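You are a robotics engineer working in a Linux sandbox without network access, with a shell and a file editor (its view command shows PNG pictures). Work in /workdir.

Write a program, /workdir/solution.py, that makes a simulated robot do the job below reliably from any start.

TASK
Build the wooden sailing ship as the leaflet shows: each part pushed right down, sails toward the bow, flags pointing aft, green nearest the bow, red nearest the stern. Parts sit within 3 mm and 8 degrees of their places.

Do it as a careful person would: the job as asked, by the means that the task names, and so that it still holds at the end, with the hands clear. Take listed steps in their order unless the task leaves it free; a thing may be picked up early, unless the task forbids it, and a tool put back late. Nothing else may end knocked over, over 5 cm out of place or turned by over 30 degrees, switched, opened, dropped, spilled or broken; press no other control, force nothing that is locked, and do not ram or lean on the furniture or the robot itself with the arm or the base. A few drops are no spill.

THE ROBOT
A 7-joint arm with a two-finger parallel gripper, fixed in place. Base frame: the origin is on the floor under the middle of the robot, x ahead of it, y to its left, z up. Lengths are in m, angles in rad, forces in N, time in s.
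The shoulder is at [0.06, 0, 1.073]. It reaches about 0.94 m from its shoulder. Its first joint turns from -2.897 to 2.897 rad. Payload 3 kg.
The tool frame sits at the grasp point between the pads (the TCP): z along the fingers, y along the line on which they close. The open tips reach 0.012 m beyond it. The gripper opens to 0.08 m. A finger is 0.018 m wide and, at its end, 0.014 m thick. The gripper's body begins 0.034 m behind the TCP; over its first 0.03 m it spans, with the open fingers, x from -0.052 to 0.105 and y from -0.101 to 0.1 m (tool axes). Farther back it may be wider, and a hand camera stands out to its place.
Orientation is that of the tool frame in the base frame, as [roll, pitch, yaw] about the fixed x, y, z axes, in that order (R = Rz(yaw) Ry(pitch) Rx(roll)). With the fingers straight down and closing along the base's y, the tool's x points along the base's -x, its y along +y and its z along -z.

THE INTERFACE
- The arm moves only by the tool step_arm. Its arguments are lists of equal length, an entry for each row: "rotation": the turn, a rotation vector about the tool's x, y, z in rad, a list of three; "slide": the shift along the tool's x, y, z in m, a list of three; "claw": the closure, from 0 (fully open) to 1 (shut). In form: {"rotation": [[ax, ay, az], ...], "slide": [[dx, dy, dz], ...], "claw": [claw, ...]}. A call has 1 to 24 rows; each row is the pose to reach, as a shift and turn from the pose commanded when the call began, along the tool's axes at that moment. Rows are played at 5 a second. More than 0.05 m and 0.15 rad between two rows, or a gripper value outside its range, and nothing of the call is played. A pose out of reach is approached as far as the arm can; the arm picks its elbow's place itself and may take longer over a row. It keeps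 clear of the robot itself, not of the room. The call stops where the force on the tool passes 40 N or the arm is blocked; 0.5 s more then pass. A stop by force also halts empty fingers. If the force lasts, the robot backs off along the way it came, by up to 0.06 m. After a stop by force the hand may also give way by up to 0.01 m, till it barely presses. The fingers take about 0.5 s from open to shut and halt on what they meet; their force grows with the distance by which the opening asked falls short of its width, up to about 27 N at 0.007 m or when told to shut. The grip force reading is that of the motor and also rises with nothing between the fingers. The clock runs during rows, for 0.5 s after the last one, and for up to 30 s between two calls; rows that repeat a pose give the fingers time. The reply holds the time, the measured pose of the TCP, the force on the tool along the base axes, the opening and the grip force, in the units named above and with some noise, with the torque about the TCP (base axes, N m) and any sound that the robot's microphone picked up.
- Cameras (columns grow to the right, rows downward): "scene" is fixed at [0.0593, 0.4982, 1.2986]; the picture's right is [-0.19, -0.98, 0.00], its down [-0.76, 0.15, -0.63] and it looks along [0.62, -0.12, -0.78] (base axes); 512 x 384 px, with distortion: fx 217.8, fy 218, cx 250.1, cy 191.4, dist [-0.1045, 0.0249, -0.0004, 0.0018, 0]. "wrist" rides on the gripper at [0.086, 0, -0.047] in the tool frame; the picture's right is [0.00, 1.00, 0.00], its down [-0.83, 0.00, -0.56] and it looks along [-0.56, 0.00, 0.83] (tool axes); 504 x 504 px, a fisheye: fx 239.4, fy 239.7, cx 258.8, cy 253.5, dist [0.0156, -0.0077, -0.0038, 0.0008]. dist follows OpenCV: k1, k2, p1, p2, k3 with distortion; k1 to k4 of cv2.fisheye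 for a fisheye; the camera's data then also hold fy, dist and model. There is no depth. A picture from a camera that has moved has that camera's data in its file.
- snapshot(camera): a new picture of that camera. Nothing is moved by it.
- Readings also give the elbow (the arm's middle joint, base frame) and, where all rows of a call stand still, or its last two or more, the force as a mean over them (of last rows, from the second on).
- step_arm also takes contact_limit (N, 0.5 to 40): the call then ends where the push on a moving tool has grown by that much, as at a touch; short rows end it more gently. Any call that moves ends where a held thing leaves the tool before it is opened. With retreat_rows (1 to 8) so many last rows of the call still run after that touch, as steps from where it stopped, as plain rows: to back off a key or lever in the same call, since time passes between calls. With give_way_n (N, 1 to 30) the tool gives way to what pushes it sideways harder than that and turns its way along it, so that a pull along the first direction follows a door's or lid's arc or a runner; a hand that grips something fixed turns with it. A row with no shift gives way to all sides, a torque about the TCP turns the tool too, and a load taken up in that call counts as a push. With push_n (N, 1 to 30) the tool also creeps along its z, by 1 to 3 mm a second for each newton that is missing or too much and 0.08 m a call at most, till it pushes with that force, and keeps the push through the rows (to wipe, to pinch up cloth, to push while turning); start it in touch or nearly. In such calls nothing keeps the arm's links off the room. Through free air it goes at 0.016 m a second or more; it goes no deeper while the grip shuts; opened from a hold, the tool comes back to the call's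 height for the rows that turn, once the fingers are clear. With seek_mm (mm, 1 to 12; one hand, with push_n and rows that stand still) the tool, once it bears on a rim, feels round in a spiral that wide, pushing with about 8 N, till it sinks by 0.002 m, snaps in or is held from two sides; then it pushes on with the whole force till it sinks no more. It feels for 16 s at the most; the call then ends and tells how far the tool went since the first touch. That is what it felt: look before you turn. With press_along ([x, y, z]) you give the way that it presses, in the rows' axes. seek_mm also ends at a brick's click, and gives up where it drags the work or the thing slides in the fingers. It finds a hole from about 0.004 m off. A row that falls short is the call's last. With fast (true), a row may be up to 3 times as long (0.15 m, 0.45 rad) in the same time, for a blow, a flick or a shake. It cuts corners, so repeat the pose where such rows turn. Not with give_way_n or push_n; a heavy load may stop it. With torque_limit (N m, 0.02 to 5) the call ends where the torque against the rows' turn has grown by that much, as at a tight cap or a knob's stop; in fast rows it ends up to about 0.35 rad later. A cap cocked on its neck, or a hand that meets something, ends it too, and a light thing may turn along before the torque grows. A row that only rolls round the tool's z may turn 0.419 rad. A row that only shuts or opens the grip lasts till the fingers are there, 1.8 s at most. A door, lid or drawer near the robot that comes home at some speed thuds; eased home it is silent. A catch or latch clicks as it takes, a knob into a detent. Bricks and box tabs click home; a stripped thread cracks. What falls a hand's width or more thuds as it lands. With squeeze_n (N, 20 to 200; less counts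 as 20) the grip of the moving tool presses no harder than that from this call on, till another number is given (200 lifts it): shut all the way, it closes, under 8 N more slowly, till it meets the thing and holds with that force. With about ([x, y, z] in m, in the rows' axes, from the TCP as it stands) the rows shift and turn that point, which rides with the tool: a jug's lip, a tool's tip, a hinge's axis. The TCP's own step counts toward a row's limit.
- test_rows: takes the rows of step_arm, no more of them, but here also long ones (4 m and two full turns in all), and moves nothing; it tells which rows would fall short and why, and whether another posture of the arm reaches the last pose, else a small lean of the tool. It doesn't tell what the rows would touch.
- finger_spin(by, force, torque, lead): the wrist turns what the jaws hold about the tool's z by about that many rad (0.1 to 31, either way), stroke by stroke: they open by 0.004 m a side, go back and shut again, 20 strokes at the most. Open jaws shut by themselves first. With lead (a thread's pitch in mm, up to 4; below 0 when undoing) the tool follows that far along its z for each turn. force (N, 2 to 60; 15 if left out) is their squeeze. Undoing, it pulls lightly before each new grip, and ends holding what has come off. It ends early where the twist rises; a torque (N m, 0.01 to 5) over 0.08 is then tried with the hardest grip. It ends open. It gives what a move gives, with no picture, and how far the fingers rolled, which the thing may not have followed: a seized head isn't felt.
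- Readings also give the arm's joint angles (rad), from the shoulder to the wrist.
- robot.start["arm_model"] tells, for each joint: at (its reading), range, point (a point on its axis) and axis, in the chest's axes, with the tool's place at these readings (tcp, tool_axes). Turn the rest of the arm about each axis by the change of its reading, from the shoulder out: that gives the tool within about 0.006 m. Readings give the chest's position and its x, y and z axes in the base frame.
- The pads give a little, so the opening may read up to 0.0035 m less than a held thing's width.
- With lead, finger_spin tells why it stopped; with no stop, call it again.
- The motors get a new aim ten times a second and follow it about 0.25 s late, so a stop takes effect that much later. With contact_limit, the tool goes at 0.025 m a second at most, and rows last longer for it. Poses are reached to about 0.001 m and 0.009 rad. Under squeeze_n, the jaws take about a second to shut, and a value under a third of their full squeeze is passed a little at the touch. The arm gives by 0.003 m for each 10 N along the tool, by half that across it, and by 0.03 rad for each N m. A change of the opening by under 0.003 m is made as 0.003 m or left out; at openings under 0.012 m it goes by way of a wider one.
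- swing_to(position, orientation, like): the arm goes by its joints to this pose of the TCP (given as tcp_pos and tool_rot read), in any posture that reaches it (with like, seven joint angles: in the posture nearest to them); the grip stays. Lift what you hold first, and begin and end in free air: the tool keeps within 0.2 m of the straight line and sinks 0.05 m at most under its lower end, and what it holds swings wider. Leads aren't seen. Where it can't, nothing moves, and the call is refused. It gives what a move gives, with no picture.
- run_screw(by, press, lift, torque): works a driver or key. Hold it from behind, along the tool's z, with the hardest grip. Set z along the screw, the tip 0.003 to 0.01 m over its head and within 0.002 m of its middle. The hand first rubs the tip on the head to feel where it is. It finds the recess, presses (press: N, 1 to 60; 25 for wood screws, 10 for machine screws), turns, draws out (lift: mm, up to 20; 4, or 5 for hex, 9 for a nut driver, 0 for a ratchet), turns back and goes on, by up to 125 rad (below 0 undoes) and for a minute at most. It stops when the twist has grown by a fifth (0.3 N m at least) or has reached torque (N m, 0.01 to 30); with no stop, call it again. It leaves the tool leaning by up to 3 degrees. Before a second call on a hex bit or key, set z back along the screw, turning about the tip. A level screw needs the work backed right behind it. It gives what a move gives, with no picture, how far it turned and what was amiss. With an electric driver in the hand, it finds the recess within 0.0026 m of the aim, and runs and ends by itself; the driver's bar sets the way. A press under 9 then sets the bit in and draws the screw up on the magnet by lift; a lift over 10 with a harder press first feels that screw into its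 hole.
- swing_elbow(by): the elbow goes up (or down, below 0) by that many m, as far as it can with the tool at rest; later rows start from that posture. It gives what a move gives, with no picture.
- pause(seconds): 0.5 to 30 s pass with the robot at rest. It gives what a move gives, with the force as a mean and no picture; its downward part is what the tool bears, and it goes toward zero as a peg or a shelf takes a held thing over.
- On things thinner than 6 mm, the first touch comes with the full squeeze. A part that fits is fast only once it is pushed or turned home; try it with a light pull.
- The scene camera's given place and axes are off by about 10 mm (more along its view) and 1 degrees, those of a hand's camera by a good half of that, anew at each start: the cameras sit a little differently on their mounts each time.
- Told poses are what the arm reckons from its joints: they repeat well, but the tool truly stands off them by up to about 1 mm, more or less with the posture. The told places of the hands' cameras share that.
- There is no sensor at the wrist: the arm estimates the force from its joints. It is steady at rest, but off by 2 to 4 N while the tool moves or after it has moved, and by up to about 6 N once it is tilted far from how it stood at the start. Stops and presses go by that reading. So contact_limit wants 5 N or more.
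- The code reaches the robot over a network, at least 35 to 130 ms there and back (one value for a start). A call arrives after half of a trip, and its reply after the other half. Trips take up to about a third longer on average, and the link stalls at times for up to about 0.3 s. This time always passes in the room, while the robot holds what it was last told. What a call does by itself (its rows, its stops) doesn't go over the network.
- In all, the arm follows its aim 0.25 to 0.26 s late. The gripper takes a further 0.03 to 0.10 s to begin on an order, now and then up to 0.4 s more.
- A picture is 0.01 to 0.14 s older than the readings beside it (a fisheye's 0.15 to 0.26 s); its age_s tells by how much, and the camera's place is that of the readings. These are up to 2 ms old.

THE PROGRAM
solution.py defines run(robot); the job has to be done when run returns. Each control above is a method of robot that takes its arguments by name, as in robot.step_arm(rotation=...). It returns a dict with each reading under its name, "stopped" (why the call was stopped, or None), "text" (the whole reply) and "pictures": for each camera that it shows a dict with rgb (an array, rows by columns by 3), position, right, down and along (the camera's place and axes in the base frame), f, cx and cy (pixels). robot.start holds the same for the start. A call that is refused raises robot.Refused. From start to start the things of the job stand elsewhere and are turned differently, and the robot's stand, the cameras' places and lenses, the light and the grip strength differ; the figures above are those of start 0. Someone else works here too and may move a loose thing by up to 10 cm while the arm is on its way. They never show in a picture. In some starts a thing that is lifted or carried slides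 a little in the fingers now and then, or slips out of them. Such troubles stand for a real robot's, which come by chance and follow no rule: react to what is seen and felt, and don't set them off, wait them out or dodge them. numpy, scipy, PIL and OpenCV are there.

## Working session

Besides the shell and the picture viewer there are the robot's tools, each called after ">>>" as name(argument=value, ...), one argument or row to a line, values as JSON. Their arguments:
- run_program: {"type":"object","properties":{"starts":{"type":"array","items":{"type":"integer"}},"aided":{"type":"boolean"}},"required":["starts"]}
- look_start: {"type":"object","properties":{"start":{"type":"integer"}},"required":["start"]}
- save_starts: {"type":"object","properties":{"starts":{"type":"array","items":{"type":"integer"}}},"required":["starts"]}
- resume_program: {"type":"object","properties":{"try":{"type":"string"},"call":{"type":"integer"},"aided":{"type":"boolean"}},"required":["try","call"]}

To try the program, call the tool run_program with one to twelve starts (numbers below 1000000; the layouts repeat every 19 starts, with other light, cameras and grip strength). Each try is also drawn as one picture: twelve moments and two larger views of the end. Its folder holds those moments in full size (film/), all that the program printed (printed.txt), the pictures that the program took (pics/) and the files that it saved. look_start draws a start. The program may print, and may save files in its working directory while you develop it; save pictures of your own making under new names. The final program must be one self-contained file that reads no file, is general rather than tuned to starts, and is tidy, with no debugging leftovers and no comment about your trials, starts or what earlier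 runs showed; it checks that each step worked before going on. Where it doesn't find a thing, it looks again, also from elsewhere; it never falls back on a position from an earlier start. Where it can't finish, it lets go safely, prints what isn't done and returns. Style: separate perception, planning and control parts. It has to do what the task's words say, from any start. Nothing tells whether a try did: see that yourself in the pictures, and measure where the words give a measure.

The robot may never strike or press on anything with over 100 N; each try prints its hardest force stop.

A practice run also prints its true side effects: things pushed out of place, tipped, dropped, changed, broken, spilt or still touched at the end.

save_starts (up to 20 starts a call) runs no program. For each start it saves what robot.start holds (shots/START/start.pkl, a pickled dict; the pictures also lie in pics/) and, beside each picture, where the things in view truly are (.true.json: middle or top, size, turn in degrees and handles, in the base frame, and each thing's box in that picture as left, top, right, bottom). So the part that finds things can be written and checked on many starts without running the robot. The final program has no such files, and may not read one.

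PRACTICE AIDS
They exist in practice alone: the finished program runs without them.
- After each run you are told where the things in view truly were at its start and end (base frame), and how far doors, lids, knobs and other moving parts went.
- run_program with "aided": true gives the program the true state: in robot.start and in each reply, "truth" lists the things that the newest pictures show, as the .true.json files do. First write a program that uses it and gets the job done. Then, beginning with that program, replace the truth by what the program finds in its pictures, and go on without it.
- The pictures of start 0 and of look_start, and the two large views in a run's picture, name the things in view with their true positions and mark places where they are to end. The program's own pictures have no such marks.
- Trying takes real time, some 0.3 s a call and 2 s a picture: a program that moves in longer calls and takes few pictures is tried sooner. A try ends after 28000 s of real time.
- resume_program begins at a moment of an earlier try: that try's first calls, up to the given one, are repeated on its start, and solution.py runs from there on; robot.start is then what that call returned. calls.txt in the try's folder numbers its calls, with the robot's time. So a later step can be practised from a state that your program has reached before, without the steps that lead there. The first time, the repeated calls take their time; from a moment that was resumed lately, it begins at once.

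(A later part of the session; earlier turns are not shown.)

```bash
cd /workdir && cat src/j_arm.py src/k_look.py
```

```text
# =============================================================================
# Control: the arm
# =============================================================================

class Trouble(Exception):
    """Something did not go as planned."""


class FellShort(Trouble):
    """The arm did not come to where it was sent."""


class Stuck(Exception):
    """The job cannot be finished."""


class Arm:
    """Moves the tool. Rows count from the commanded pose, which is therefore kept track of as aim."""

    FULL_OPENING = 0.08
    FAST, STEADY, GENTLE, SLOW = 0.045, 0.02, 0.01, 0.005  # lengths of rows

    def __init__(self, robot):
        self.robot = robot
        self.read(robot.start)
        self.aim, self.closure = self.tool, 1 - min(self.opening / self.FULL_OPENING, 1)
        self.mount = inverse(self.tool) @ camera_pose(robot.start["pictures"]["wrist"])
        self.loaded = False

    def read(self, reply):
        self.tool = pose(Rotation.from_euler("xyz", reply["tool_rot"]).as_matrix(), reply["tcp_pos"])
        self.joints, self.opening = np.array(reply["joint angles"]), reply["gripper_width"]
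        self.force = np.linalg.norm(reply["force"])
        self.reply = reply  #DBG

    def order(self, control, **arguments):
        try:
            reply = control(**arguments)
        except self.robot.Refused as refusal:
            raise Trouble("the robot refused a move") from refusal
        self.read(reply)
        sound(reply)  #DBG
        return reply

    def play(self, poses, **options):
        """Goes through the poses; tells whether it came to the last one without being stopped."""
        for first in range(0, len(poses), 20):
            some = np.array(poses[first:first + 20])
            rows = inverse(self.aim) @ some
            reply = self.order(self.robot.step_arm, rotation=turn_vector(rows[:, :3, :3]).tolist(), slide=rows[:, :3, 3].tolist(),
                               claw=[self.closure] * len(rows), **options)
            if reply["stopped"] and "as much as was asked" not in reply["stopped"]: log("STOP", reply["stopped"], show(self.tool))  #DBG
            short = "out of reach" in reply["text"]
            self.aim = self.tool if reply["stopped"] or short else some[-1]
            if self.loaded and self.empty:
                self.loaded = False
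                raise Trouble("the part slipped out of the fingers")
            if short and self.misses(10 * MM, poses[-1]):
                raise FellShort("the arm fell short")
            if reply["stopped"] or short:
                return not reply["stopped"]
        return True

    @property
    def empty(self):
        return self.opening < 0.4 * MM

    def rows(self, poses, step):
        """Evenly spaced rows from the commanded pose through these poses."""
        poses = [self.aim, *poses]
        times = np.cumsum([0] + [max(apart / step, angle / 0.135) + 1e-6 for apart, angle in map(gap, poses, poses[1:])])
        places = np.interp(np.linspace(0, times[-1], int(times[-1]) + 2)[1:], times, np.arange(len(poses)))
        return [between(poses[k], poses[k + 1], place - k) for place in places for k in [min(int(place), len(poses) - 2)]]

    def follow(self, poses, step):
        """Moves through free air along the poses and comes to rest."""
        if not self.play(self.rows(poses, step) + [poses[-1]] * (2 if step > self.STEADY else 1)):
            raise Trouble("the arm was stopped on its way")
        if self.misses(3 * MM) and self.force > 10:
            log("BLOCKED", show(inverse(self.aim) @ self.tool), self.joints, self.reply["force"])  #DBG
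            self.play(self.rows([shifted(self.tool, 0.02 * EZ)], self.GENTLE))
            raise Trouble("the hand met something")
        if self.misses(6 * MM):
            log("  lag", show(inverse(self.aim) @ self.tool))  #DBG
            self.play([self.aim] * 3)
        if self.misses(3 * MM):
            if self.misses(5 * MM): log("SHORT", show(inverse(self.aim) @ self.tool), self.joints, self.reply["force"])  #DBG
            far, self.aim = self.misses(10 * MM), self.tool
            if far:
                raise FellShort("the arm fell short")

    def misses(self, limit, goal=None):
        apart, angle = gap(self.aim if goal is None else goal, self.tool)
        return max(apart, 0.12 * angle) > limit

    def corrected(self, goal):
        """The pose to command so that the tool truly comes to a goal nearby."""
        return goal @ inverse(self.tool) @ self.aim

    def move(self, goal, step=STEADY):
        self.follow([self.corrected(goal)], step)

    def feel(self, poses, force, step=SLOW):
        """Moves slowly through the poses, but stops where it meets this force; tells whether it came to the last."""
        return self.play(self.rows([self.corrected(at) for at in poses], step), contact_limit=force)

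    def creep(self, goal):
        """Moves in among things, where it should touch nothing."""
        if not self.feel([goal], 9, self.STEADY) and gap(self.tool, goal)[0] > 2 * MM:
            log("TOUCH", show(inverse(goal) @ self.tool), self.joints, self.reply["force"])  #DBG
            self.move(shifted(self.tool, 0.01 * EZ), self.GENTLE)
            raise Trouble("something is in the way")

    def ease_off(self):
        """Stops pushing."""
        self.play([self.tool] * 2)

    def set_opening(self, width):
        """The fingers go to this width with the next move."""
        self.closure = 1 - min(width / self.FULL_OPENING, 1)

    def open(self, width):
        self.loaded = False
        self.set_opening(width)
        self.play([self.aim] * 2)

    def shut(self):
        self.set_opening(0)
        self.play([self.aim] * 3)

    def raise_elbow(self):
        self.order(self.robot.swing_elbow, by=0.2)
        self.aim = self.tool

    def swing(self, goal, joints):
        """Goes to the goal by the joints, in the posture that is nearest to these."""
        self.order(self.robot.swing_to, position=goal[:3, 3].tolist(), like=joints.tolist(),
                   orientation=Rotation.from_matrix(goal[:3, :3]).as_euler("xyz").tolist())
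        self.aim = self.tool

    def look(self):
        reply = self.robot.snapshot(camera="wrist")
        picture = reply["pictures"]["wrist"]
        self.tool = camera_pose(picture) @ inverse(self.mount)
        keep(self, reply)  #DBG
        return View(picture, self.tool, self.opening)


# =============================================================================
# Control: going places and looking
# =============================================================================

class Scout:
    """Takes the hand over the things on the bench, and keeps the scene up to date with what the camera shows."""

    def __init__(self, arm, kin, scene):
        self.arm, self.kin, self.scene = arm, kin, scene
        self.rng = np.random.default_rng(0)
        self.hold = None
        self.suspects = []  # places near which a thing has gone missing

    def travel(self, goal):
        """Takes the hand to the goal, or as near above it as is safe; tells whether that is within reach."""
        arm, obstacles = self.arm, self.scene.obstacles(more=self.scene.as_seated(self.scene.ever_filled))
        for last_try in (False, True):
            poses = route(self.kin, obstacles, arm.aim, arm.joints, goal, self.hold and self.hold.body())
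            if poses is None:
                return False
            try:
                if gap(poses[0], arm.aim)[0] > 2 * MM:
                    arm.move(poses[0])
                if last_try or self.kin.elbow_sag(arm.joints) > 0.02:
                    log("  elbow", arm.joints)  #DBG
                    arm.raise_elbow()
                arm.follow(poses, arm.FAST)
                return True
            except FellShort:
                self.untangle()
        return False

    def untangle(self):
        """Takes the hand high above everything, and from there the arm into an easy posture."""
        arm = self.arm
        log("  untangle", arm.joints)  #DBG
        with contextlib.suppress(FellShort):
            arm.move(shifted(arm.tool, max(1.2 - arm.tool[2, 3], 0) * EZ), arm.FAST)
        yaw = heading(arm.tool[:3, 3])
        home = pose(turn(EZ * yaw) @ TOOL_DOWN, 0.45 * level(yaw) + 1.2 * EZ)
        arm.swing(home, self.kin.solve([home])[0][0])

    def look(self):
        view = self.arm.look()
        if self.hold:
            self.hold.follow(view)
        return view

    def tour(self, goals):
        return [self.look() for goal in goals if self.travel(goal)]

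    def camera_at(self, eye, yaw, dip):
        """The tool's pose in which the camera is at the eye and looks toward yaw, down by dip."""
        along, right = level(yaw) * np.cos(dip) - EZ * np.sin(dip), level(yaw + np.pi / 2)
        return pose(np.array([right, np.cross(along, right), along]).T, eye) @ inverse(self.arm.mount)

    def within_reach(self, eye, reach=0.68):
        outward = (eye - self.kin.shoulder) * (1, 1, 0)
        return eye - unit(outward) * max(0, np.linalg.norm(outward) - reach)

    def both_sides(self, tool):
        """Views from either side of a pose of the tool, or from the pose itself where those are out of reach."""
        side = 0.04 * unit(tool[:3, 1] * (1, 1, 0))
        side *= np.sign((self.arm.tool[:3, 3] - tool[:3, 3]) @ side) or 1
        views = self.tour([shifted(tool, side), shifted(tool, -side)])
        return views if len(views) == 2 else views + self.tour([tool])

    def aimed_at(self, centre, eye, yaw):
        """The tool's pose for a view of the centre from the eye, or from as near to there as the arm reaches."""
        eyes = [self.within_reach(eye, reach) for reach in np.arange(0.72, 0.45, -0.03)]
        dips = [np.arctan2(eye[2] - BENCH_Z, (centre - eye) @ level(yaw)) for eye in eyes]
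        tools = [self.camera_at(eye, yaw, np.clip(dip, 48 * DEG, 80 * DEG)) for eye, dip in zip(eyes, dips)]
        return tools[self.kin.solve(tools, margin=0.2)[1].argmax()]

    def around(self, centre, height=0.21):
        """Views of a place from all sides."""
        yaw = heading(centre - self.kin.shoulder)
        places = [(-0.14, 0), (-0.05, 0.12), (0.08, 0.08), (0, 0), (0.08, -0.08), (-0.05, -0.12)]
        return self.tour(self.aimed_at(centre, (*centre[:2], BENCH_Z + height) + turn(EZ * yaw) @ (x, y, 0), yaw) for x, y in places)

    def overview(self, angles):
        """Views from high above, in these directions from the robot."""
        angles = sorted(angles, reverse=heading(self.arm.tool[:3, 3]) > np.mean(angles))
        return self.tour(self.camera_at(0.42 * level(angle) + 1.13 * EZ, angle, 68 * DEG) for angle in angles)

    def find_ship(self):
        """Finds the bench and the hull, and from the hull how the camera sits on the hand."""
        scene = self.scene
        for angles in ((0, 40, 80), (100, 60, 20, -20), (-40, 10, 50, 120)):
            views = self.overview(np.multiply(angles, DEG))
            scene.bench = find_bench(views, self.rng)
            scene.hull = find_hull(views, scene.bench, self.rng)
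            if scene.hull:
                along, across, _ = apply(inverse(scene.bench), scene.hull.pose[:3, 3])
                scene.fixtures = [Thing(LEAFLET, scene.bench @ pose(None, (along + x, across + 0.11, 0))) for x in (-0.2, 0.2)]
                View.mount_error = np.eye(4)
                support = calibrate_on(scene.hull, self.tour(self.hull_viewpoints()), self.rng)
                log("hull %.2f" % support, show(scene.hull.pose), show(View.mount_error))  #DBG
                if support > 0.6:
                    return
        raise Stuck("the hull was not found")

    def hull_viewpoints(self):
        for yaw, dip, x in ((-90, 65, -0.03), (-45, 75, 0.02), (0, 56, -0.03), (0, 80, 0.04), (45, 75, -0.07), (90, 65, 0), (135, 60, 0), (180, 55, 0)):
            yaw, dip = heading(self.scene.bench[:3, 1]) + yaw * DEG, dip * DEG
            eye = apply(self.scene.hull.pose, (x, 0, 0.076)) - 0.19 * (level(yaw) * np.cos(dip) - EZ * np.sin(dip))
            yield self.camera_at(eye, yaw, dip)

    def sweep(self, shift=0.0):
        """Views of the whole work place, in three rows along the bench."""
        bench = self.scene.bench
        middle, facing = apply(inverse(bench), self.scene.hull.middle)[0], heading(bench[:3, 1])
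        places = middle + shift + np.linspace(0.48, -0.48, 7) * (np.sign(apply(inverse(bench), self.arm.tool[:3, 3])[0] - middle) or 1)
        goals = []
        for across, height, dip in ((0.26, 0.28, 66), (0.11, 0.28, 66), (-0.04, 0.23, 56)):
            for eye in (self.within_reach(apply(bench, (along, across, height))) for along in places):
                goals.append(self.camera_at(eye, facing + np.clip(heading(eye) - facing, -0.5, 0.5) / 2, dip * DEG))
            places = places[::-1]
        return self.tour(goals)

    def survey(self):
        """Finds everything on the bench."""
        scene = self.scene
        self.find_ship()
        views = self.sweep()
        self.follow_ship(nearest_views(views, scene.hull.middle, 4))
        leaflet = find_leaflet(views, scene.bench, scene.hull, self.rng)
        scene.fixtures = [leaflet] if leaflet else scene.fixtures
        volume = self.discover(views, apply(scene.bench, (apply(inverse(scene.bench), scene.hull.middle)[0], 0.26, 0)), (0.66, 0.33))
        scene.clutter = find_clutter(volume, scene.things)

    def discover(self, views, centre, reach, on_deck=False):
        """Looks for the things that are lacking, so far to either side of the centre, along and across the bench."""
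        scene = self.scene
        middle = apply(inverse(scene.bench), centre)[:2]
        low, high = np.maximum(middle - reach, (-9, -0.066)), np.maximum(middle + reach, (-9, 0.1))
        volume = Volume(scene.bench, (*low, 0), (*high, 0.3 if on_deck else 0.15), views, [] if on_deck else scene.ship)
        for thing in scene.things:
            volume.erase(thing)
        found = find_things(volume, scene.lacking(), views, scene.things, self.rng)
        for thing in found:
            if thing.kind in PARTS:
                thing.pose = squared(thing.kind, refitted(thing, nearest_views(views, thing.middle, 6), scene.things + found).pose)
        scene.add(found)
        log("found", [desc(t) for t in found] if len(found) < 5 else len(found), "lacking", [k.name for k in scene.lacking()])  #DBG
        return volume

    def search(self, centre):
        """Looks round a place for what has been moved or has fallen."""
        log("search", centre)  #DBG
        views = self.around(centre)
        self.audit(views, centre)
        if np.linalg.norm((self.scene.hull.middle - centre)[:2]) < 0.3 and self.follow_ship(views):
            self.audit_seats(views)
        self.suspects = [place for place in self.suspects if np.linalg.norm((place - centre)[:2]) > 0.06]
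        for on_deck in (False, True):
            if self.scene.lacking() and (not on_deck or self.scene.hull.clearance(np.array([[*centre[:2], BENCH_Z + 0.05]]))[0] < 0.12):
                self.discover(views, centre, (0.18, 0.18), on_deck)

    def search_suspects(self):
        for _ in range(len(self.suspects)):
            if self.suspects:
                self.search(self.suspects.pop())

    def search_everywhere(self):
        scene = self.scene
        views = self.sweep(self.rng.uniform(-0.08, 0.08))
        self.audit(views, scene.hull.middle, np.inf)
        self.follow_ship(nearest_views(views, scene.hull.middle, 4))
        self.audit_seats(views)
        self.discover(views, apply(scene.bench, (apply(inverse(scene.bench), scene.hull.middle)[0], 0.26, 0)), (0.7, 0.33))

    def lose(self, thing):
        self.scene.remove(thing)
        self.suspects.append(thing.middle)

    def screens(self, view, thing):
        """Whatever may hide the thing in the view."""
        return [other for other in self.scene.things if other is not thing] + ([self.hold.body(view.tool)] if self.hold else [])

    def clear_views(self, thing, views, share=0.7):
        return [view for view in nearest_views(views, thing.middle, 4) if np.linalg.norm(view.eye - thing.middle) < 0.33
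                and share_in_view(thing, view, neighbours(thing, self.screens(view, thing), 0.12)) > share]

    def sighting(self, thing, views, spread=(2 * MM,) * 3 + (0.05,) * 3, reaches=(5, 3, 2)):
        """The thing as the views show it near where it is believed to be."""
        return settle(Thing(thing.kind, thing.pose), views, self.screens(views[-1], thing), reaches, spread)

    def audit(self, views, centre, reach=0.22):
        """Checks that the things near a place are still where they were; tells whether they all are."""
        present = np.linalg.norm((self.scene.hull.middle - centre)[:2]) > reach + 0.1 or self.follow_ship(views, False)
        for thing in self.scene.loose + self.scene.fixtures:
            if thing.kind is not LEAFLET and np.linalg.norm((thing.middle - centre)[:2]) < reach and (clear := self.clear_views(thing, views)):
                merit = self.sighting(thing, clear).merit
                if merit < 0.35: log("  audit", desc(thing), "%.2f" % merit, len(clear), "%.2f" % np.linalg.norm(clear[0].eye - thing.middle))  #DBG
                if merit < 0.15:
                    self.lose(thing)
                    present = False
        return present

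    def sits(self, part, views):
        """Whether the views agree with a part of the ship being in its place."""
        seen = self.sighting(part, views)
        apart, angle = gap(seen.pose, part.pose)
        log("  sits", desc(part), "%.2f" % seen.merit, len(views), show(inverse(part.pose) @ seen.pose), off_truth(part))  #DBG
        return seen.merit > 0.13 and (seen.merit < 0.5 or apart < 7 * MM and angle < 12 * DEG)

    def audit_seats(self, views):
        """Checks which seats are filled, as far as the views show them. What bears a part that sits must sit too."""
        scene, bearing, seats = self.scene, set(), list(itertools.chain(*STEPS))
        for seat in filter(scene.seated.get, seats[::-1]):
            part = scene.seated[seat]
            clear = [] if seat in bearing else self.clear_views(part, views)
            if seat in bearing or len(clear) > 1 and self.sits(part, clear):
                bearing.add(seat.base)
            elif len(clear) > 1:
                log("UNSEAT", seat.name)  #DBG
                scene.unseat(seat)
                self.suspects.append(part.middle)
        for seat in seats:
            if seat not in scene.seated and scene.lacking()[seat.kind] and (seat.base is None or seat.base in scene.seated):
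                for part in (Thing(seat.kind, scene.hull.pose @ T) for T in seat.poses):
                    least = 0.35 if seat in scene.ever_filled else 0.55
                    if (clear := self.clear_views(part, views, 0.4)) and self.sighting(part, clear).merit > least and self.sits(part, clear):
                        scene.fill(seat, part)
                        break

    def follow_ship(self, views, closely=True):
        """Tells whether the ship is still where it was, and finds it anew if not. Close views also refine its pose."""
        scene = self.scene
        views = [view for view in views if share_in_view(scene.hull, view, []) > 0.4]
        if not views:
            return True
        hull = self.sighting(scene.hull, views, (2 * MM,) * 3 + (0.02,) * 3)
        apart, angle = gap(hull.pose, scene.hull.pose)
        if hull.merit < 0.45 or apart > 2 * MM: log("  hull %.2f" % hull.merit, closely, show(inverse(scene.hull.pose) @ hull.pose))  #DBG
        if hull.merit < 0.3 or apart > 6 * MM:
            return self.find_ship_again()
        if closely:
            scene.move_ship(hull.pose)
        return True

    def find_ship_again(self):
        """Looks for the ship from high above; tells whether it has stayed where it was."""
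        scene, before = self.scene, self.scene.hull.pose
        views = self.overview(heading(scene.hull.middle) + np.array([-25, 0, 25]) * DEG)
        rough = find_hull(views, scene.bench, self.rng, before)
        tried = []
        for start in [before] + [rough.pose] * bool(rough):
            for _ in range(2):
                scene.move_ship(start)
                tried.append(self.sighting(scene.hull, views, (0.01,) * 3 + (0.05,) * 3, (8, 5, 3, 2)))
                start = tried[-1].pose
        hull = max(tried, key=lambda thing: thing.merit)
        log("  hull again", ["%.2f" % t.merit for t in tried], show(inverse(before) @ hull.pose))  #DBG
        scene.move_ship(hull.pose if hull.merit > 0.35 else before)
        if hull.merit <= 0.35:
            raise Trouble("the hull is not to be seen")
        apart, angle = gap(hull.pose, before)
        return apart < 6 * MM and angle < 2 * DEG
```

```bash
cd /workdir && cat src/l_job.py
```

```text
# =============================================================================
# Control: the job
# =============================================================================

class Builder:
    ABOVE = 35 * MM  # how far over a part the hand has a last look
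    MISSES = np.array([(0, 0), (0, 0), (1, 0), (-1, 0), (2, 0), (-2, 0), (0, 1), (0, -1)]) * 1.2 * MM

    def __init__(self, robot):
        self.arm, self.scene, kin = Arm(robot), Scene(), Kinematics(robot.start)
        self.scout, self.planner = Scout(self.arm, kin, self.scene), Planner(kin, self.scene)
        self.prepared, self.uncovered, self.hunts = set(), [], 0

    def empty_seats(self):
        """The empty seats of the leaflet's first step that is not done."""
        return next(filter(None, ([seat for seat in seats if seat not in self.scene.seated] for seats in STEPS)), [])

    def build(self):
        scout = self.scout
        if not resume(self):  #DBG
          scout.survey()
        for _ in range(110):
            try:
                checkpoint(self)  #DBG
                if scout.hold:
                    self.lay_down()
                elif scout.suspects:
                    scout.search_suspects()
                elif self.empty_seats():
                    self.advance(self.empty_seats())
                elif self.inspect():
                    return
            except Trouble as trouble:
                log("TROUBLE", trouble)  #DBG
                self.recover()
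        raise Stuck("too much went wrong")

    def advance(self, seats):
        """Makes one move toward filling the seats."""
        self.scene.caution = 1.0
        move = NO_MOVE if seats[0] in self.prepared else self.planner.precaution(seats)
        if not move.thing:
            self.prepared.update(seats)
            move = self.planner.move_toward(seats)
        if move.thing:
            self.make(move)
        else:
            self.hunt()

    def hunt(self):
        """Looks for a part that is lacking: under a fallen sail, or else all over the bench."""
        self.hunts += 1
        if self.hunts > 6:
            raise Stuck("a part could not be found or taken")
        fallen = [thing for thing in self.scene.loose if thing.kind in SAILS and thing.pose[2, 2] < 0.98 and thing not in self.uncovered]
        move = self.planner.next_move([(thing, None) for thing in fallen]) if fallen and self.hunts > 1 else NO_MOVE
        if move.thing:
            self.scout.suspects.append(move.thing.middle)
            self.make(move)
        else:
            self.scene.failures.clear()
            self.scout.search_everywhere()

    def inspect(self):
        """Looks the finished ship over; tells whether all its parts are in their places."""
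        views = self.scout.around(self.scene.hull.middle, 0.3)
        self.scout.follow_ship(views)
        self.scout.audit_seats(views)
        return not self.empty_seats()

    def recover(self):
        arm, scout = self.arm, self.scout
        if scout.hold and not arm.loaded:
            scout.hold = None
            scout.suspects.append(arm.tool[:3, 3])

    def leave(self):
        """Puts down what the hand still holds and takes the hand away."""
        with contextlib.suppress(Trouble, Stuck):
            if self.scout.hold:
                self.lay_down()
        with contextlib.suppress(Trouble):
            self.scout.travel(self.scout.camera_at(0.42 * level(heading(self.arm.tool[:3, 3])) + 1.13 * EZ, heading(self.arm.tool[:3, 3]), 68 * DEG))

    def make(self, move):
        log("MOVE", desc(move.thing), "->", move.seat and move.seat.name, "direct" if move.direct else "", "%.1f" % move.cost, "w%.0f tilt %.0f" % (move.stance.width / MM, np.arccos(min(1, -move.stance.tool[2, 2])) / DEG))  #DBG
        with self.attempt(move.stance):
            stance, views = self.approach(move)
            if stance is None:
                return
            if stance.width == 0:
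                return self.tip(move.thing, stance)
            self.take(move.thing, stance, views)
        hold = self.scout.hold
        for _ in range(4):
            stance = move.seat and hold.square and self.planner.seat_site(move.seat, hold.grasp).stance(0)
            if not stance or not (move.direct or stance.cost < MOVE_COST):
                break
            with self.attempt(stance):
                if self.insert(move.seat, stance):
                    return
        self.lay_down(move.seat)

    @contextlib.contextmanager
    def attempt(self, stance):
        """Notes the stance if things go wrong in it, so that another is chosen next time."""
        try:
            yield
        except Trouble:
            self.scene.failures.append(stance.tool)
            raise

    def approach(self, move):
        """Looks at the part from above. Returns the stance for it as it truly lies, None if the move is off, and the views."""
        thing, scout = move.thing, self.scout
        self.arm.set_opening(self.arm.FULL_OPENING)
        views = scout.both_sides(shifted(move.stance.tool, move.stance.way + 2 * self.ABOVE * EZ))
        if not views:
            raise Trouble("the part is out of reach")
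        seen = refitted(thing, views, self.scene.things, scout.rng)
        log("  seen %.2f" % seen.merit, show(inverse(thing.pose) @ seen.pose), off_truth(seen))  #DBG
        if seen.merit < 0.3:
            scout.lose(thing)
            return None, views
        before, thing.pose = thing.pose, squared(thing.kind, seen.pose)
        apart, angle = gap(before, thing.pose)
        if not scout.audit(views, thing.middle) or apart > 6 * MM or angle > 12 * DEG:
            return None, views
        stance = self.planner.pick_site(thing, grasps=move.stance.grasp).stance(0)
        return (stance if stance and stance.cost < move.stance.cost + 1.5 else None), views

    def come_down(self, stance, goal):
        """Brings the hand over a pose near the stance, and down to it."""
        arm, kin = self.arm, self.scout.kin
        if not self.scout.travel(goal):
            raise Trouble("the place is out of reach")
        if self.scene.obstacles().link_room(kin.links(kin.solve([stance.tool], arm.joints, steps=8)[0]))[0] < -0.1:
            raise Trouble("the arm would touch something")
        if not arm.loaded:
            arm.set_opening(stance.width and stance.width + 2 * PAD_GAP)
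        arm.creep(goal)

    def way_out(self, stance):
        return stance.way if stance.way.any() else self.ABOVE * EZ

    def withdraw(self, stance):
        self.arm.move(shifted(self.arm.tool, self.way_out(stance)), self.arm.GENTLE)

    def look_again(self, thing, views):
        """Adds a view of the part to the others and refines its pose; tells whether it is still there."""
        scout = self.scout
        views.append(self.arm.look())
        if scout.clear_views(thing, views[-1:], 0.5) and scout.sighting(thing, views[-1:]).merit < 0.15:
            scout.lose(thing)
            return False
        seen = refitted(thing, views, self.scene.things)
        log("  again %.2f" % seen.merit, show(inverse(thing.pose) @ seen.pose))  #DBG
        if gap(seen.pose, thing.pose)[0] < 3 * MM:
            thing.pose = squared(thing.kind, seen.pose)
        return True

    def take(self, thing, stance, views):
        arm, scene, scout = self.arm, self.scene, self.scout
        self.come_down(stance, shifted(stance.tool, self.way_out(stance)))
        if not self.look_again(thing, views):
            raise Trouble("the part is gone")
        goal = thing.pose @ stance.grasp.poses[0]
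        arrived = arm.feel([goal], 8) or gap(arm.tool, goal)[0] < 2 * MM
        if arrived:
            arm.move(goal)
            arrived = self.look_again(thing, views)
        if arrived:
            arm.shut()
        if not arrived or arm.empty:
            log("  miss", arrived, arm.opening, show(inverse(goal) @ arm.tool), arm.joints)  #DBG
            arm.open(stance.width + 2 * PAD_GAP)
            self.withdraw(stance)
            raise Trouble("the fingers missed the part")
        scene.remove(thing)
        scout.hold, arm.loaded = Hold(thing, views[-1]), True
        scout.hold.pinch(arm.look(), scene.things)
        arm.move(shifted(arm.tool, 0.02 * EZ), arm.SLOW)
        arm.move(shifted(arm.tool, 0.02 * EZ), arm.GENTLE)
        view = arm.look()
        if abs(arm.opening - scout.hold.opening) > MM:
            scout.hold.pinch(view, scene.things)
        scout.hold.follow(view)
        log("  held %.2f" % scout.hold.merits[-1], "square" if scout.hold.square else "askew", show(scout.hold.at @ stance.grasp.poses[0]), off_truth(scout.hold.body(arm.tool)))  #DBG

    def tip(self, sail, stance):
        """Tips over a sail that stands on its back, with the shut fingers."""
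        fallen, paths = tipping_push(sail)
        path = min(paths, key=lambda path: gap(path[0], stance.tool)[1])
        self.come_down(stance, path[0])
        self.arm.feel(path[1:], 9)
        log("  tipped", show(inverse(path[-1]) @ self.arm.tool), self.arm.reply["force"])  #DBG
        self.scene.failures.append(stance.tool)
        self.withdraw(stance)
        sail.pose = fallen
        self.confirm(sail)

    def confirm(self, thing):
        """Looks whether a part has come to rest where it should."""
        scout = self.scout
        views = scout.both_sides(shifted(self.arm.tool, self.ABOVE * EZ))
        seen = refitted(thing, views, self.scene.things, scout.rng)
        log("  laid", desc(seen), "%.2f" % seen.merit, show(inverse(thing.pose) @ seen.pose), off_truth(seen))  #DBG
        if seen.merit < 0.5:
            scout.lose(thing)
        else:
            thing.pose = squared(thing.kind, seen.pose)

    def lay_down(self, seat=None):
        arm, scene, scout = self.arm, self.scene, self.scout
        hold = scout.hold
        scene.detours[hold.kind] += 1
        for last_try in (False, False, True):
            stance, rest = self.planner.lay_down(hold.kind, hold.grasp, seat)
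            if stance is None:
                raise Stuck("there is no room to put a part down")
            scout.travel(shifted(stance.tool, self.ABOVE * EZ))
            if not scout.audit([scout.look()], rest[:3, 3]):
                scout.search_suspects()
            elif last_try or self.as_planned(stance):
                break
        with self.attempt(stance):
            self.come_down(stance, shifted(stance.tool, 0.015 * EZ))
        arm.feel([shifted(stance.tool, -0.5 * MM * EZ)], 5)
        self.let_go(stance)
        thing = Thing(hold.kind, rest)
        scene.add([thing])
        self.uncovered.append(thing)
        self.confirm(thing)

    def as_planned(self, stance):
        """Whether the part is still held as it was when the stance was planned."""
        apart, angle = gap(stance.grasp.poses[0], inverse(self.scout.hold.at))
        return apart < 1.5 * MM and angle < 3 * DEG

    def let_go(self, stance):
        self.arm.open(stance.width + 2 * PAD_GAP)
        self.scout.hold = None
        self.withdraw(stance)

    def seat_goal(self, seat, place, views):
        """The tool's pose with the held part right down at its place in the hull's frame, going by what the seat is on."""
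        scene = self.scene
        base = scene.seated.get(seat.base, scene.hull)
        seen = Thing(base.kind, base.pose)
        spread = (1.5 * MM, 1.5 * MM, MM, 0.005, 0.005, 0.005) if seat.base else (MM, MM, 0.5 * MM, 0.001, 0.001, 0.01)
        support = fit(seen, views, neighbours(base, self.scout.screens(views[-1], base)), (4, 3, 2), spread)
        log("  base %.2f" % support, show(inverse(base.pose) @ seen.pose), "held %.2f" % self.scout.hold.merits[-1], off_truth(self.scout.hold.body(self.arm.tool)))  #DBG
        return (seen.pose @ inverse(base.pose) if support > 0.25 else np.eye(4)) @ scene.hull.pose @ place @ inverse(self.scout.hold.at)

    def insert(self, seat, stance):
        """Puts the held part into the seat. Returns False if things have changed so that it needs another stance."""
        arm, scene, scout = self.arm, self.scene, self.scout
        place = min(seat.poses, key=lambda T: gap(scene.hull.pose @ T, stance.part)[1])
        views = scout.both_sides(shifted(stance.tool, (seat.depth + self.ABOVE) * EZ))
        if not views or not scout.follow_ship(views) or not self.as_planned(stance):
            return False
        goal = self.seat_goal(seat, place, views)
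        if max(scout.hold.merits[-3:]) < 0.35:
            raise Trouble("it is not clear how the part is held")
        self.come_down(stance, shifted(goal, (seat.depth + 0.009) * EZ))
        sideways = unit(stance.tool[:3, 1] * (1, 1, 0))
        for miss in self.MISSES:
            view = scout.look()
            if not self.as_planned(stance):
                return False
            goal = self.seat_goal(seat, place, views + [view])
            if self.press(shifted(goal, miss[0] * np.cross(sideways, EZ) + miss[1] * sideways), seat.depth):
                break
            arm.move(shifted(goal, (seat.depth + 0.012) * EZ), arm.GENTLE)
        else:
            raise Trouble("the part does not go in")
        part = Thing(seat.kind, scene.hull.pose @ place)
        scene.fill(seat, part)
        self.hunts = 0
        self.let_go(stance)
        views = scout.both_sides(shifted(arm.tool, self.ABOVE * EZ))
        log("  SEATED", seat.name)  #DBG
        if views and scout.follow_ship(views) and not scout.sits(part, views):
            scout.suspects.append(part.middle)
        return True

    def press(self, goal, depth):
        """Lowers the part, and once it has entered pushes it right down; tells whether it went there."""
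        arm, aim = self.arm, self.arm.corrected(goal)
        for height, gain in ((6.5, 0.8), (4.5, 0.5), (2.5, 0.33)):
            arm.follow([shifted(aim, (depth + height * MM) * EZ)], arm.STEADY)
            aim = between(aim, arm.corrected(goal), gain)
            DEV["hover"] = DEV.get("hover", []) + [((arm.tool @ self.scout.hold.at - goal @ self.scout.hold.at)[:2, 3] / MM).round(1)]  #DBG
        for force in (6, 14):
            arm.play(arm.rows([shifted(aim, -(2 + force / 2) * MM * EZ)], arm.SLOW), contact_limit=force)
            aim, short = arm.corrected(goal), arm.tool[2, 3] - goal[2, 3]
            log("  press", force, "short %.1f" % (short / MM), *DEV.pop("hover", []), ((arm.tool @ self.scout.hold.at - goal @ self.scout.hold.at)[:2, 3] / MM).round(1), arm.reply["force"])  #DBG
            if short < -(1 + force / 2) * MM:
                raise Trouble("the part has passed its seat")
            if short > depth - 0.6 * MM:
                break
        arm.ease_off()
        return short < 3 * MM


def run(robot):
    builder = Builder(robot)
    try:
        builder.build()
    except Stuck as reason:
        print(f"Stopped, as {reason}.")
    finally:  #DBG
        checkpoint(builder)  #DBG
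    builder.leave()
    undone = [seat.name for seats in STEPS for seat in seats if seat not in builder.scene.seated]
    print("Not fitted: " + ", ".join(undone) if undone else "The ship is built.")
```

```bash
cd /workdir && cat src/i_moves.py src/g_grasp.py
```

```text
# =============================================================================
# Planning: moves
# =============================================================================

# The part to take and how. With a seat, it is meant for that seat; direct tells whether it gets there in this grasp.
Move = collections.namedtuple("Move", "cost thing stance seat direct")
NO_MOVE = Move(np.inf, None, None, None, False)


class Planner:
    def __init__(self, kin, scene):
        self.kin, self.scene = kin, scene

    def seat_poses(self, seat):
        return [self.scene.hull.pose @ T for T in seat.poses]

    def seat_site(self, seat, grasps, without=()):
        return Site(self.kin, seat.kind, self.seat_poses(seat), grasps, self.scene.obstacles(without))

    def pick_site(self, thing, without=(), more=(), grasps=None):
        grasps = grasps_of(thing.kind) if grasps is None else grasps
        return Site(self.kin, thing.kind, [thing.pose], grasps, self.scene.obstacles([thing, *without], more))

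    def tipping(self, thing, without=(), more=()):
        """The stance from which to tip over a sail that stands on its back, or None; its width is zero."""
        if tipped_rest(thing.kind, thing.pose) is None:
            return None
        obstacles, (fallen, paths) = self.scene.obstacles([thing, *without], more), tipping_push(thing)
        fallen, stances = Body(thing.shape, fallen), []
        others = [other for other in self.scene.loose if other is not thing and other not in without]
        if apply(inverse(self.scene.bench), fallen.middle)[1] < 0.02 or any(fallen.clearance(other.skin).min() < 6 * MM for other in others):
            return None
        for path in paths:
            grasps = Grasps(inverse(thing.pose) @ path, *np.zeros((2, len(path))))
            site = Site(self.kin, thing.kind, [thing.pose], grasps, obstacles)
            if np.isfinite(cost := site.costs(range(len(path))).max()):
                stances.append(site.stance(0))
                stances[-1].cost = cost + 0.5 * abs(thing.pose[:3, 2] @ path[0][:3, 1])
        return min(stances, key=lambda stance: stance.cost, default=None)

    def finishing(self, kind, site=None):
        """For each grasp, the cost of putting the part into the seat at the site; with no site, of holding it upright."""
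        return tilt_cost(grasps_of(kind).poses) if site is None else site.costs(range(len(site.grasps))).min(0)

    def values(self, kind, finishing):
        """The regrasp values; each detour that was made already makes a further one look dearer."""
        from_rest, by_rest = regrasp_values(kind, finishing)
        return from_rest, by_rest + self.scene.detours[kind]

    def covering(self, thing):
        """The loose parts that lie over this one."""
        def lies_over(other):
            points = apply(other.pose, other.shape.rough)
            points = points[thing.clearance(points) > 1.5 * MM]
            return thing.hides(thing.middle - 5 * EZ, points).sum() > 2

        return [other for other in neighbours(thing, self.scene.loose, 0.0) if lies_over(other)]

    def in_the_way(self, move):
        """The loose parts that hinder the hand in the move."""
        tool, others = move.stance.tool, [other for other in self.scene.loose if other is not move.thing]
        shifts = np.outer(RISE, tool[2, :3])
        shifts = np.r_[shifts, shifts + move.stance.way @ tool[:3, :3]]
        rooms = [hand_room(apply(inverse(tool) @ other.pose, other.shape.rough), move.stance.width, shifts) for other in others]
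        return [others[k] for k in np.argsort(rooms) if rooms[k] < 0.5]

    def best_move(self, pairs, without=(), more=(), limit=np.inf):
        """The cheapest way to begin with one of the pairs of a part and its seat; with no seat, the part is put aside."""
        def weigh(thing, seat, site, onward, then=None):
            nonlocal best
            stance, cost = best_pick(site, onward + delays[seat], then, best.cost)
            if stance:
                best = Move(cost, thing, stance, seat, then is not None)

        best = NO_MOVE._replace(cost=limit)
        sites = {thing: self.pick_site(thing, without, more) for thing in dict(pairs)}
        delays = {seat: 0.4 * k for k, seat in enumerate(dict.fromkeys(seat for _, seat in pairs))}
        targets = {seat: seat and self.seat_site(seat, grasps_of(seat.kind), sites) for seat in delays}
        values = functools.cache(lambda kind, seat: self.values(kind, self.finishing(kind, targets[seat])))
        for thing, seat in pairs:
            if seat:
                weigh(thing, seat, sites[thing], 0.0, targets[seat])
        for thing, seat in pairs:
            if best.cost > MOVE_COST + 1 + delays[seat]:
                weigh(thing, seat, sites[thing], values(thing.kind, seat)[1])
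                if stance := self.tipping(thing, without, more):
                    cost = stance.cost + values(thing.kind, seat)[0][tipped_rest(thing.kind, thing.pose)] + delays[seat] + MOVE_COST * (1 if seat else 2)
                    best = min(best, Move(cost, thing, stance, seat, False), key=lambda move: move.cost)
        for thing, seat in pairs:
            if best.cost > MOVE_COST + 3 + delays[seat]:
                grasps, rests, costs = makeshifts(thing)
                onward = (costs + values(thing.kind, seat)[0][rests]).min(1) + MOVE_COST + self.scene.detours[thing.kind]
                weigh(thing, seat, self.pick_site(thing, without, more, grasps), onward)
        return best if best.thing else NO_MOVE

    def next_move(self, pairs, depth=2):
        """The best move for one of the pairs, or one that puts aside a part which is in the way."""
        best = self.best_move([(thing, seat) for thing, seat in pairs if not self.covering(thing)])
        for thing, seat in dict(pairs[::-1]).items():
            if depth and best.cost > 2 * MOVE_COST + 1:
                free = self.best_move([(thing, seat)], self.scene.loose, limit=best.cost - MOVE_COST)
                blockers = list(dict.fromkeys(self.covering(thing) + self.in_the_way(free))) if free.thing else []
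                for blocker in blockers[:2]:
                    first = self.next_move([(blocker, None)], depth - 1)
                    cost = free.cost + first.cost + MOVE_COST * (len(blockers) - 1)
                    best = min(best, first._replace(cost=cost), key=lambda move: move.cost)
        return best

    def move_toward(self, seats):
        """The best move toward filling one of the seats. At need it pulls a part from under another, or goes closer to things."""
        pairs = [(thing, seat) for seat in seats for thing in self.scene.loose if thing.kind is seat.kind]
        pairs = [pair for pair in pairs if globals().get("DEV", {}).get("only", pair[0]) is pair[0]]  #DBG
        best, caution = NO_MOVE, 1.0
        for plan, self.scene.caution, risk in ((self.next_move, 1.0, 0), (self.next_move, 0.1, 6), (self.best_move, 1.0, 15), (self.best_move, 0.1, 20)):
            if best.cost > risk + 2 * MOVE_COST and (move := plan(pairs)).cost + risk < best.cost:
                best, caution = move._replace(cost=move.cost + risk), self.scene.caution
        self.scene.caution = caution
        return best

    def precaution(self, seats):
        """A move that puts aside a part which would be hard to get at once these seats are filled."""
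        coming = self.scene.as_seated(seats)
        for thing in self.scene.loose:
            if any(np.linalg.norm((thing.middle - part.middle)[:2]) < 0.13 + part.shape.radius for part in coming):
                finishing = self.finishing(thing.kind)
                onward = np.minimum(finishing, regrasp_values(thing.kind, finishing)[1])
                later = best_pick(self.pick_site(thing, self.scene.loose, coming), onward)[1]
                if later > MOVE_COST + 1:
                    later = min(later, self.best_move([(thing, None)], self.scene.loose, coming, later).cost)
                    if self.best_move([(thing, None)], self.scene.loose, limit=later - 1.5).thing:
                        move = self.next_move([(thing, None)])
                        if move.thing:
                            return move
        return NO_MOVE

    def free_spots(self, kind, obstacles, count):
        """Good places on the bench to lay a part, each with a cost."""
        along = apply(inverse(self.scene.bench), self.scene.hull.middle)[0]
        grid = np.mgrid[along - 0.45:along + 0.45:0.01, 0.05:0.4:0.01, 0:1].reshape(3, -1).T
        spots = apply(self.scene.bench, grid)
        low, tall = (obstacles.floor_plan(height)[obstacles.cells(spots)] for height in (MM, 0.04))
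        reach = np.linalg.norm((spots - self.kin.shoulder)[:, :2], axis=1)
        costs = ramp(tall, 0.15, 0.06) + ramp(grid[:, 1] - kind.shape.radius, 0.08, 0.03) + ramp(abs(reach - 0.53), 0, 0.25)
        ranks, chosen = costs + ramp(low - 0.7 * kind.shape.radius, 0.04, 0.015), []
        for _ in range(count):
            best = ranks.argmin()
            chosen.append((spots[best], costs[best]))
            ranks[np.linalg.norm(spots - spots[best], axis=1) < 0.06] = np.inf
        return chosen

    def lay_down(self, kind, grasp, seat=None):
        """The stance in which to lay the held part on the bench, and the pose to which it should come; it is meant for the seat."""
        finishing = self.finishing(kind, seat and self.seat_site(seat, grasps_of(kind)))
        from_rest, by_rest = self.values(kind, finishing)
        heights, rests, costs = (table[0] for table in lay_options(kind, grasp))
        totals = np.minimum(costs, 30) + np.minimum(from_rest[rests], 20) * (1 + self.scene.detours[kind] / 4)
        leans = {*np.argsort(totals)[:2], *(np.argmin(totals + weight * tilt_cost(LEANING)) for weight in (1, 3, 10, 1000))}
        coming = self.scene.as_seated(itertools.chain(*STEPS) if seat is None else [])
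        crowd = self.scene.obstacles(more=coming)
        floor_plan, options = crowd.floor_plan(MM), []
        for (spot, cost), lean, yaw in itertools.product(self.free_spots(kind, crowd, 6), leans, np.arange(0, 360, 30) * DEG):
            R = turn(EZ * yaw) @ LEANING[lean, :3, :3] @ grasp.poses[0, :3, :3].T
            at = pose(R, (*(spot - R @ kind.centre)[:2], BENCH_Z + heights[lean] + 0.1 * MM))
            poses = np.array([at, toppled(kind, at, kind.rests[rests[lean]][0])])
            room = floor_plan[crowd.cells(spread_over(poses, kind.shape.rough[::6]))].min()
            options.append((at, lean, cost + ramp(room, 0.035, 0.016) + 20 * (room < 8 * MM)))
        site = Site(self.kin, kind, [at for at, _, _ in options], grasp, self.scene.obstacles())
        costs = site.costs([0])[:, 0] + [cost + totals[lean] - tilt_cost(LEANING[lean]) for _, lean, cost in options]
        best, least = (None, None), np.inf
        for k in np.argsort(costs)[:40]:
            if costs[k] < least - 0.3:
                at, lean, _ = options[k]
                thing = Thing(kind, squared(kind, toppled(kind, at, kind.rests[rests[lean]][0])))
                onward = best_pick(self.pick_site(thing, more=coming), np.minimum(finishing, by_rest), limit=from_rest[rests[lean]] + 4)[1]
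                if stance := self.tipping(thing, more=coming):
                    onward = min(onward, stance.cost + MOVE_COST + from_rest[tipped_rest(kind, thing.pose)])
                cost = costs[k] + np.clip(np.nan_to_num(onward - min(from_rest[rests[lean]], 20)), 0, 5)
                if cost < least:
                    best, least = (site.stances[k, 0], thing.pose), cost
        return best


# =============================================================================
# Planning: grasps
# =============================================================================

MOST_TILT = 56 * DEG
FINGER_TIP = 11.5 * MM
PAD_GAP = 4.5 * MM
MOVE_COST = 3.0  # what it costs to put a part down and take it anew; a cost of 1 is a slight risk


class Grasps:
    """Ways to hold a part: the tool's poses in the part's frame, the widths between the pads, and their costs."""

    def __init__(self, poses, widths, costs):
        self.poses, self.widths, self.costs = np.reshape(poses, (-1, 4, 4)), np.array(widths), np.array(costs)

    def __len__(self):
        return len(self.costs)

    def only(self, picks):
        return Grasps(self.poses[picks], self.widths[picks], self.costs[picks])


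def pad_places(shape, block, axis, R, slack=0.0):
    """Good places for the TCP, with widths and costs, when the tool is turned by R and pinches this block along the axis.

    slack tells how far the rest of the shape may stand out between the pads.
    """
    middle, size = block.mean(1), np.ptp(block, axis=1)
    width, first, second = size @ np.abs(R[:, 1]) + 2 * slack, (axis + 1) % 3, (axis + 2) % 3
    face = np.zeros((11, 11, 3))
    face[..., first], face[..., second] = np.meshgrid(*[np.linspace(-5, 5, 11) / 11 * size[k] for k in (first, second)])
    face, points = face.reshape(-1, 3) @ R, (shape.rough - middle) @ R
    beyond, finger = np.abs(points[:, 1]) - width / 2, PAD_GAP + 16 * MM + np.clip(-0.8 * points[:, 2] - 5 * MM, 0, 12 * MM)
    proud = np.r_[points[(beyond > 0.5 * MM) & (beyond < finger) & (np.abs(points[:, 0]) < 25 * MM)], [(1, 1, 1)]]
    sides, depths = (g.reshape(-1, 1) * MM for g in np.meshgrid(np.arange(-10, 11, 2), np.arange(-20, 4, 1.25)))
    touch = (np.abs(face[:, 0] - sides) < 8.9 * MM) & (np.abs(face[:, 2] - depths - 1.8 * MM) < 7.8 * MM)
    area = touch.mean(1) * size[first] * size[second] / MM ** 2 + 1e-6
    contact = touch @ face / np.maximum(touch.sum(1, keepdims=True), 1)
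    finger_room = np.maximum(np.abs(proud[:, 0] - sides) - 9.5 * MM, proud[:, 2] - depths - FINGER_TIP).min(1)
    palm_room = points[:, 2].min() - depths[:, 0] + 34 * MM
    lever = np.linalg.norm((middle + contact @ R.T)[:, :2], axis=1)
    off_pad = np.hypot(contact[:, 0] - sides[:, 0], contact[:, 2] - depths[:, 0] - 1.8 * MM)
    costs = ((60 / area) ** 2 + 0.3 * (np.minimum(lever, 15 * MM) / (10 * MM)) ** 2 + 0.5 * (off_pad / (10 * MM)) ** 2
             + np.clip(1 - finger_room / (4 * MM), 0, 9) ** 2 + np.clip(1 - palm_room / (10 * MM), 0, 9) ** 2)
    costs[(area < 35) | (finger_room < 1.2 * MM) | (palm_room < 3 * MM) | (width > 0.078 - 2 * PAD_GAP)] = np.inf
    table = costs.reshape(-1, 11)
    row, column = np.unravel_index(table.argmin(), table.shape)
    shallower = [r * 11 + table[r].argmin() for r in range(row + 1)]
    aside = [table[:, c].argmin() * 11 + c for c in (column - 4, column - 2, column + 2, column + 4) if 0 <= c < 11]
    return [(pose(R * flip, middle + R @ (sides[k, 0], 0, depths[k, 0])), width, costs[k])
            for k in shallower + aside if costs[k] < min(3, costs.min() + 1.5) for flip in ((1, 1, 1), (-1, -1, 1))]


def blocks(pinches):
    return [(extents(*block) * MM, "xyz".index(axis)) for *block, axes in pinches for axis in axes]


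@functools.cache
def grasps_of(kind):
    """The grasps that hold the part squarely, by two flat faces; flaps are taken from the foot's side only."""
    rows = []
    for pinches, least in ((kind.pinches, -2), (kind.flaps, 0.3)):
        for (block, axis), angle in itertools.product(blocks(pinches), np.arange(0, 360, 9)):
            R = turn(np.eye(3)[axis] * angle * DEG) @ np.roll(np.eye(3), axis - 1, 0)
            rows += pad_places(kind.shape, block, axis, R) if R[2, 2] > least else []
    return Grasps(*zip(*rows))


def rough_grasps(thing):
    """Grasps at any heading that will do to shift the part; the pads may take it askew or by its ends."""
    rows, kind = [(np.eye(4), 0, np.inf)], thing.kind
    holds = [(*block, most_skew * DEG, risk) for pinches, most_skew, risk in ((kind.pinches, 47, 0), (kind.ends, 47, 0.5), (kind.flaps, 10, 0.5))
             for block in blocks(pinches)]
    for yaw, lean, roll in itertools.product(np.arange(0, 180, 10), np.arange(-45, 46, 15), (0, -13, 13)):
        R = thing.pose[:3, :3].T @ Rotation.from_euler("ZYX", (yaw, lean, roll), degrees=True).as_matrix() @ TOOL_DOWN
        for block, axis, most_skew, risk in holds:
            skew = np.arccos(min(abs(R[axis, 1]), 1))
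            if skew < most_skew:
                swing = skew * np.linalg.norm(kind.shape.outmost - block.mean(1), axis=1).max()
                extra = risk + (skew / (45 * DEG)) ** 2 + (swing / 0.035) ** 2 + abs(lean) * DEG * skew + abs(roll) / 20
                places = pad_places(kind.shape, block, axis, R, min(5 * MM, 12 * MM * skew))
                rows += [(T, width, cost + extra) for T, width, cost in places]
    grasps = Grasps(*zip(*rows))
    return grasps.only(np.isfinite(grasps.costs + posture_cost(thing.pose @ grasps.poses, grasps.widths)))


def squared(kind, at):
    """The pose in which the pads will hold the part: a round one that lies rolls until its peg is square between them."""
    if kind.alike != ROUND or abs(at[2, 2]) > 0.7:
        return at
    return at @ pose(turn(EZ * ((heading(at[2, :3]) + np.pi / 4) % (np.pi / 2) - np.pi / 4)))


def tilt_cost(tools):
    """The cost of leaning the tool; infinite where it leans too far."""
    tilts = np.arccos(np.clip(-tools[..., 2, 2], -1, 1))
    return np.where(tilts < MOST_TILT, (tilts / (42 * DEG)) ** 2, np.inf)


def hand_bottom(tools, widths):
    """The lowest height to which the hand reaches, less the room that it should keep."""
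    up, height = tools[..., 2, :3], tools[..., 2, 3]
    tips = FINGER_TIP * -up[..., 2] + 9 * MM * np.abs(up[..., 0]) + (widths / 2 + PAD_GAP + 14 * MM) * np.abs(up[..., 1])
    return height + np.minimum(-tips - 1.2 * MM, (up @ PALM.outmost.T).min(-1) - 5 * MM)


def posture_cost(tools, widths):
    return np.where(hand_bottom(tools, widths) > BENCH_Z, tilt_cost(tools), np.inf)


@functools.cache
def toppling(kind):
    """A table of the part's sides; for each, the rest that it comes to when let go with that side up, and how doubtful that is.

    A part that is nearly balanced may stay as it is.
    """
    steps = np.arange(3000) + 0.5
    heights, angles = 1 - steps / 1500, steps * np.pi * (3 - np.sqrt(5))
    ups = np.c_[np.sqrt(1 - heights ** 2)[:, None] * np.c_[np.cos(angles), np.sin(angles)], heights]
    arms, rolled, rests = kind.shape.outmost - kind.centre, ups, np.array([T[2, :3] for T, _ in kind.rests])
    for _ in range(150):
        foot = arms[(rolled @ arms.T).argmin(1)]
        lever = foot - rolled * np.sum(foot * rolled, 1, keepdims=True)
        rolled = unit(rolled + 1.5 * DEG * unit(lever) * (np.linalg.norm(lever, axis=1, keepdims=True) > 2 * MM))
    table, outcomes = cKDTree(ups), (rolled @ rests.T).argmax(1)
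    return table, outcomes, angle_between(rolled[table.query(ups, 24)[1]], rests[outcomes, None]).max(1)


LEANS = [EY * lean for lean in range(-55, 56, 5)] + [55 * level(angle * DEG) for angle in range(0, 360, 10) if angle % 180 != 90]
LEANING = np.array([pose(turn(lean * DEG) @ TOOL_DOWN) for lean in LEANS])


def lay_options(kind, grasps):
    """For each grasp and each lean of the tool: the part's height over the bench when it is let go, its rest and the cost."""
    ups = np.einsum("lk,gjk->lgj", LEANING[:, 2, :3], grasps.poses[:, :3, :3])
    touching = np.array([-(up @ kind.shape.outmost.T).min(1) for up in ups])
    heights = np.maximum(touching, -np.sum(ups * grasps.poses[:, :3, 3], 2) - hand_bottom(LEANING[:, None], grasps.widths))
    table, outcomes, doubts = toppling(kind)
    nearest = table.query(ups)[1]
    rests, rest_rows = outcomes[nearest], np.array([T[2] for T, _ in kind.rests])
    fall = heights + ups @ kind.centre - (rest_rows @ (*kind.centre, 1))[rests]
    on_belly = (rest_rows[:, 0] < -0.1) & (kind in SAILS)
    shaky = np.minimum(ramp(np.array([margin for _, margin in kind.rests]), 10 * DEG, 5 * DEG), 1) + 20 * on_belly
    costs = (tilt_cost(LEANING[:, None]) + fall / (10 * MM) + ramp(fall, 0.015, 0.025) + angle_between(ups, rest_rows[rests, :3])
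             + 6 * doubts[nearest] + shaky[rests])
    return heights.T, rests.T, np.where(fall < 0.035, costs, np.inf).T


def at_rest_about(at, rest, point):
    """The pose in that rest which is nearest to this one, with the point of the part kept over its place."""
    R = aligning(at[:3, :3] @ rest[2, :3], EZ) @ at[:3, :3]
    return pose(R, (*(apply(at, point) - R @ point)[:2], BENCH_Z + rest[2, 3]))


def toppled(kind, at, rest):
    """The pose that a part takes when it topples over its lowest corner into that rest."""
    return at_rest_about(at, rest, kind.shape.outmost[np.argmin(kind.shape.outmost @ at[2, :3])])


@functools.lru_cache(30)
def makeshifts_at(kind, place):
    grasps = rough_grasps(Thing(kind, np.frombuffer(place).reshape(4, 4)))
    return grasps, *lay_options(kind, grasps)[1:]


def makeshifts(thing):
    """The rough grasps for a part as it lies, with the rests that they lead to and the costs of that."""
    return makeshifts_at(thing.kind, thing.pose.tobytes())


def tipped_rest(kind, at):
    """For a sail that stands on the back of its hub, the number of the rest into which a push tips it; else None."""
    if kind in SAILS and at[2, 0] > 0.75 and at[2, 2] < 0.35:
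        return np.argmax([T[2, :3] @ (1, 0, 1) for T, _ in kind.rests])
    return None


def tipping_push(sail):
    """The pose into which the sail is tipped, and paths of the shut fingers that do it, for the ways the tool may face.

    A sail that leans on its yard is pushed at the hub; one that stands straight is pressed at the foot of its cloth.
    """
    way, paths = unit(np.cross(sail.pose[:3, 1], EZ)), []
    if abs(sail.pose[2, 1]) > 0.25:
        spot, side, spacing, steps = (8 * MM, 0, 12 * MM), 1, 90, ((-8, -8), (18, -3))
    else:
        spot, side, spacing, steps = (21 * MM, 0, sail.shape.corners[:, 2].min() + 10 * MM), -1, 30, ((-8, 7), (14, -12))
    for angle in np.arange(0, 360, spacing) * DEG:
        R = turn(EZ * (heading(way) + angle)) @ TOOL_DOWN
        edge = FINGER_TIP * R[:, 2] + side * way * (np.abs(level(angle)) @ (9, 13, 0)) * MM
        paths.append([pose(R, apply(sail.pose, spot) - edge + (ahead * way + up * EZ) * MM) for ahead, up in steps])
    return toppled(sail.kind, sail.pose, sail.kind.rests[tipped_rest(sail.kind, sail.pose)][0]), paths


@functools.cache
def regrasp_tables(kind):
    """The costs of taking the part from each rest with each grasp, and where each grasp can lay it at what cost."""
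    grasps = grasps_of(kind)
    taking = [grasps.costs + posture_cost(squared(kind, shifted(T, BENCH_Z * EZ)) @ grasps.poses, grasps.widths)
              for T, _ in kind.rests]
    return np.array(taking), *lay_options(kind, grasps)[1:]


def regrasp_values(kind, finishing):
    """From the cost of finishing with each grasp: the cost from each rest on, and from each grasp on by way of a rest."""
    taking, rests, laying = regrasp_tables(kind)
    by_rest, tipped = np.inf, [tipped_rest(kind, T) for T, _ in kind.rests]
    for _ in range(4):
        from_rest = (taking + np.minimum(finishing, by_rest)).min(1)
        from_rest = np.minimum(from_rest, [np.inf if k is None else MOVE_COST + from_rest[k] for k in tipped])
        by_rest = (laying + from_rest[rests]).min(1) + MOVE_COST
    return from_rest, by_rest
```

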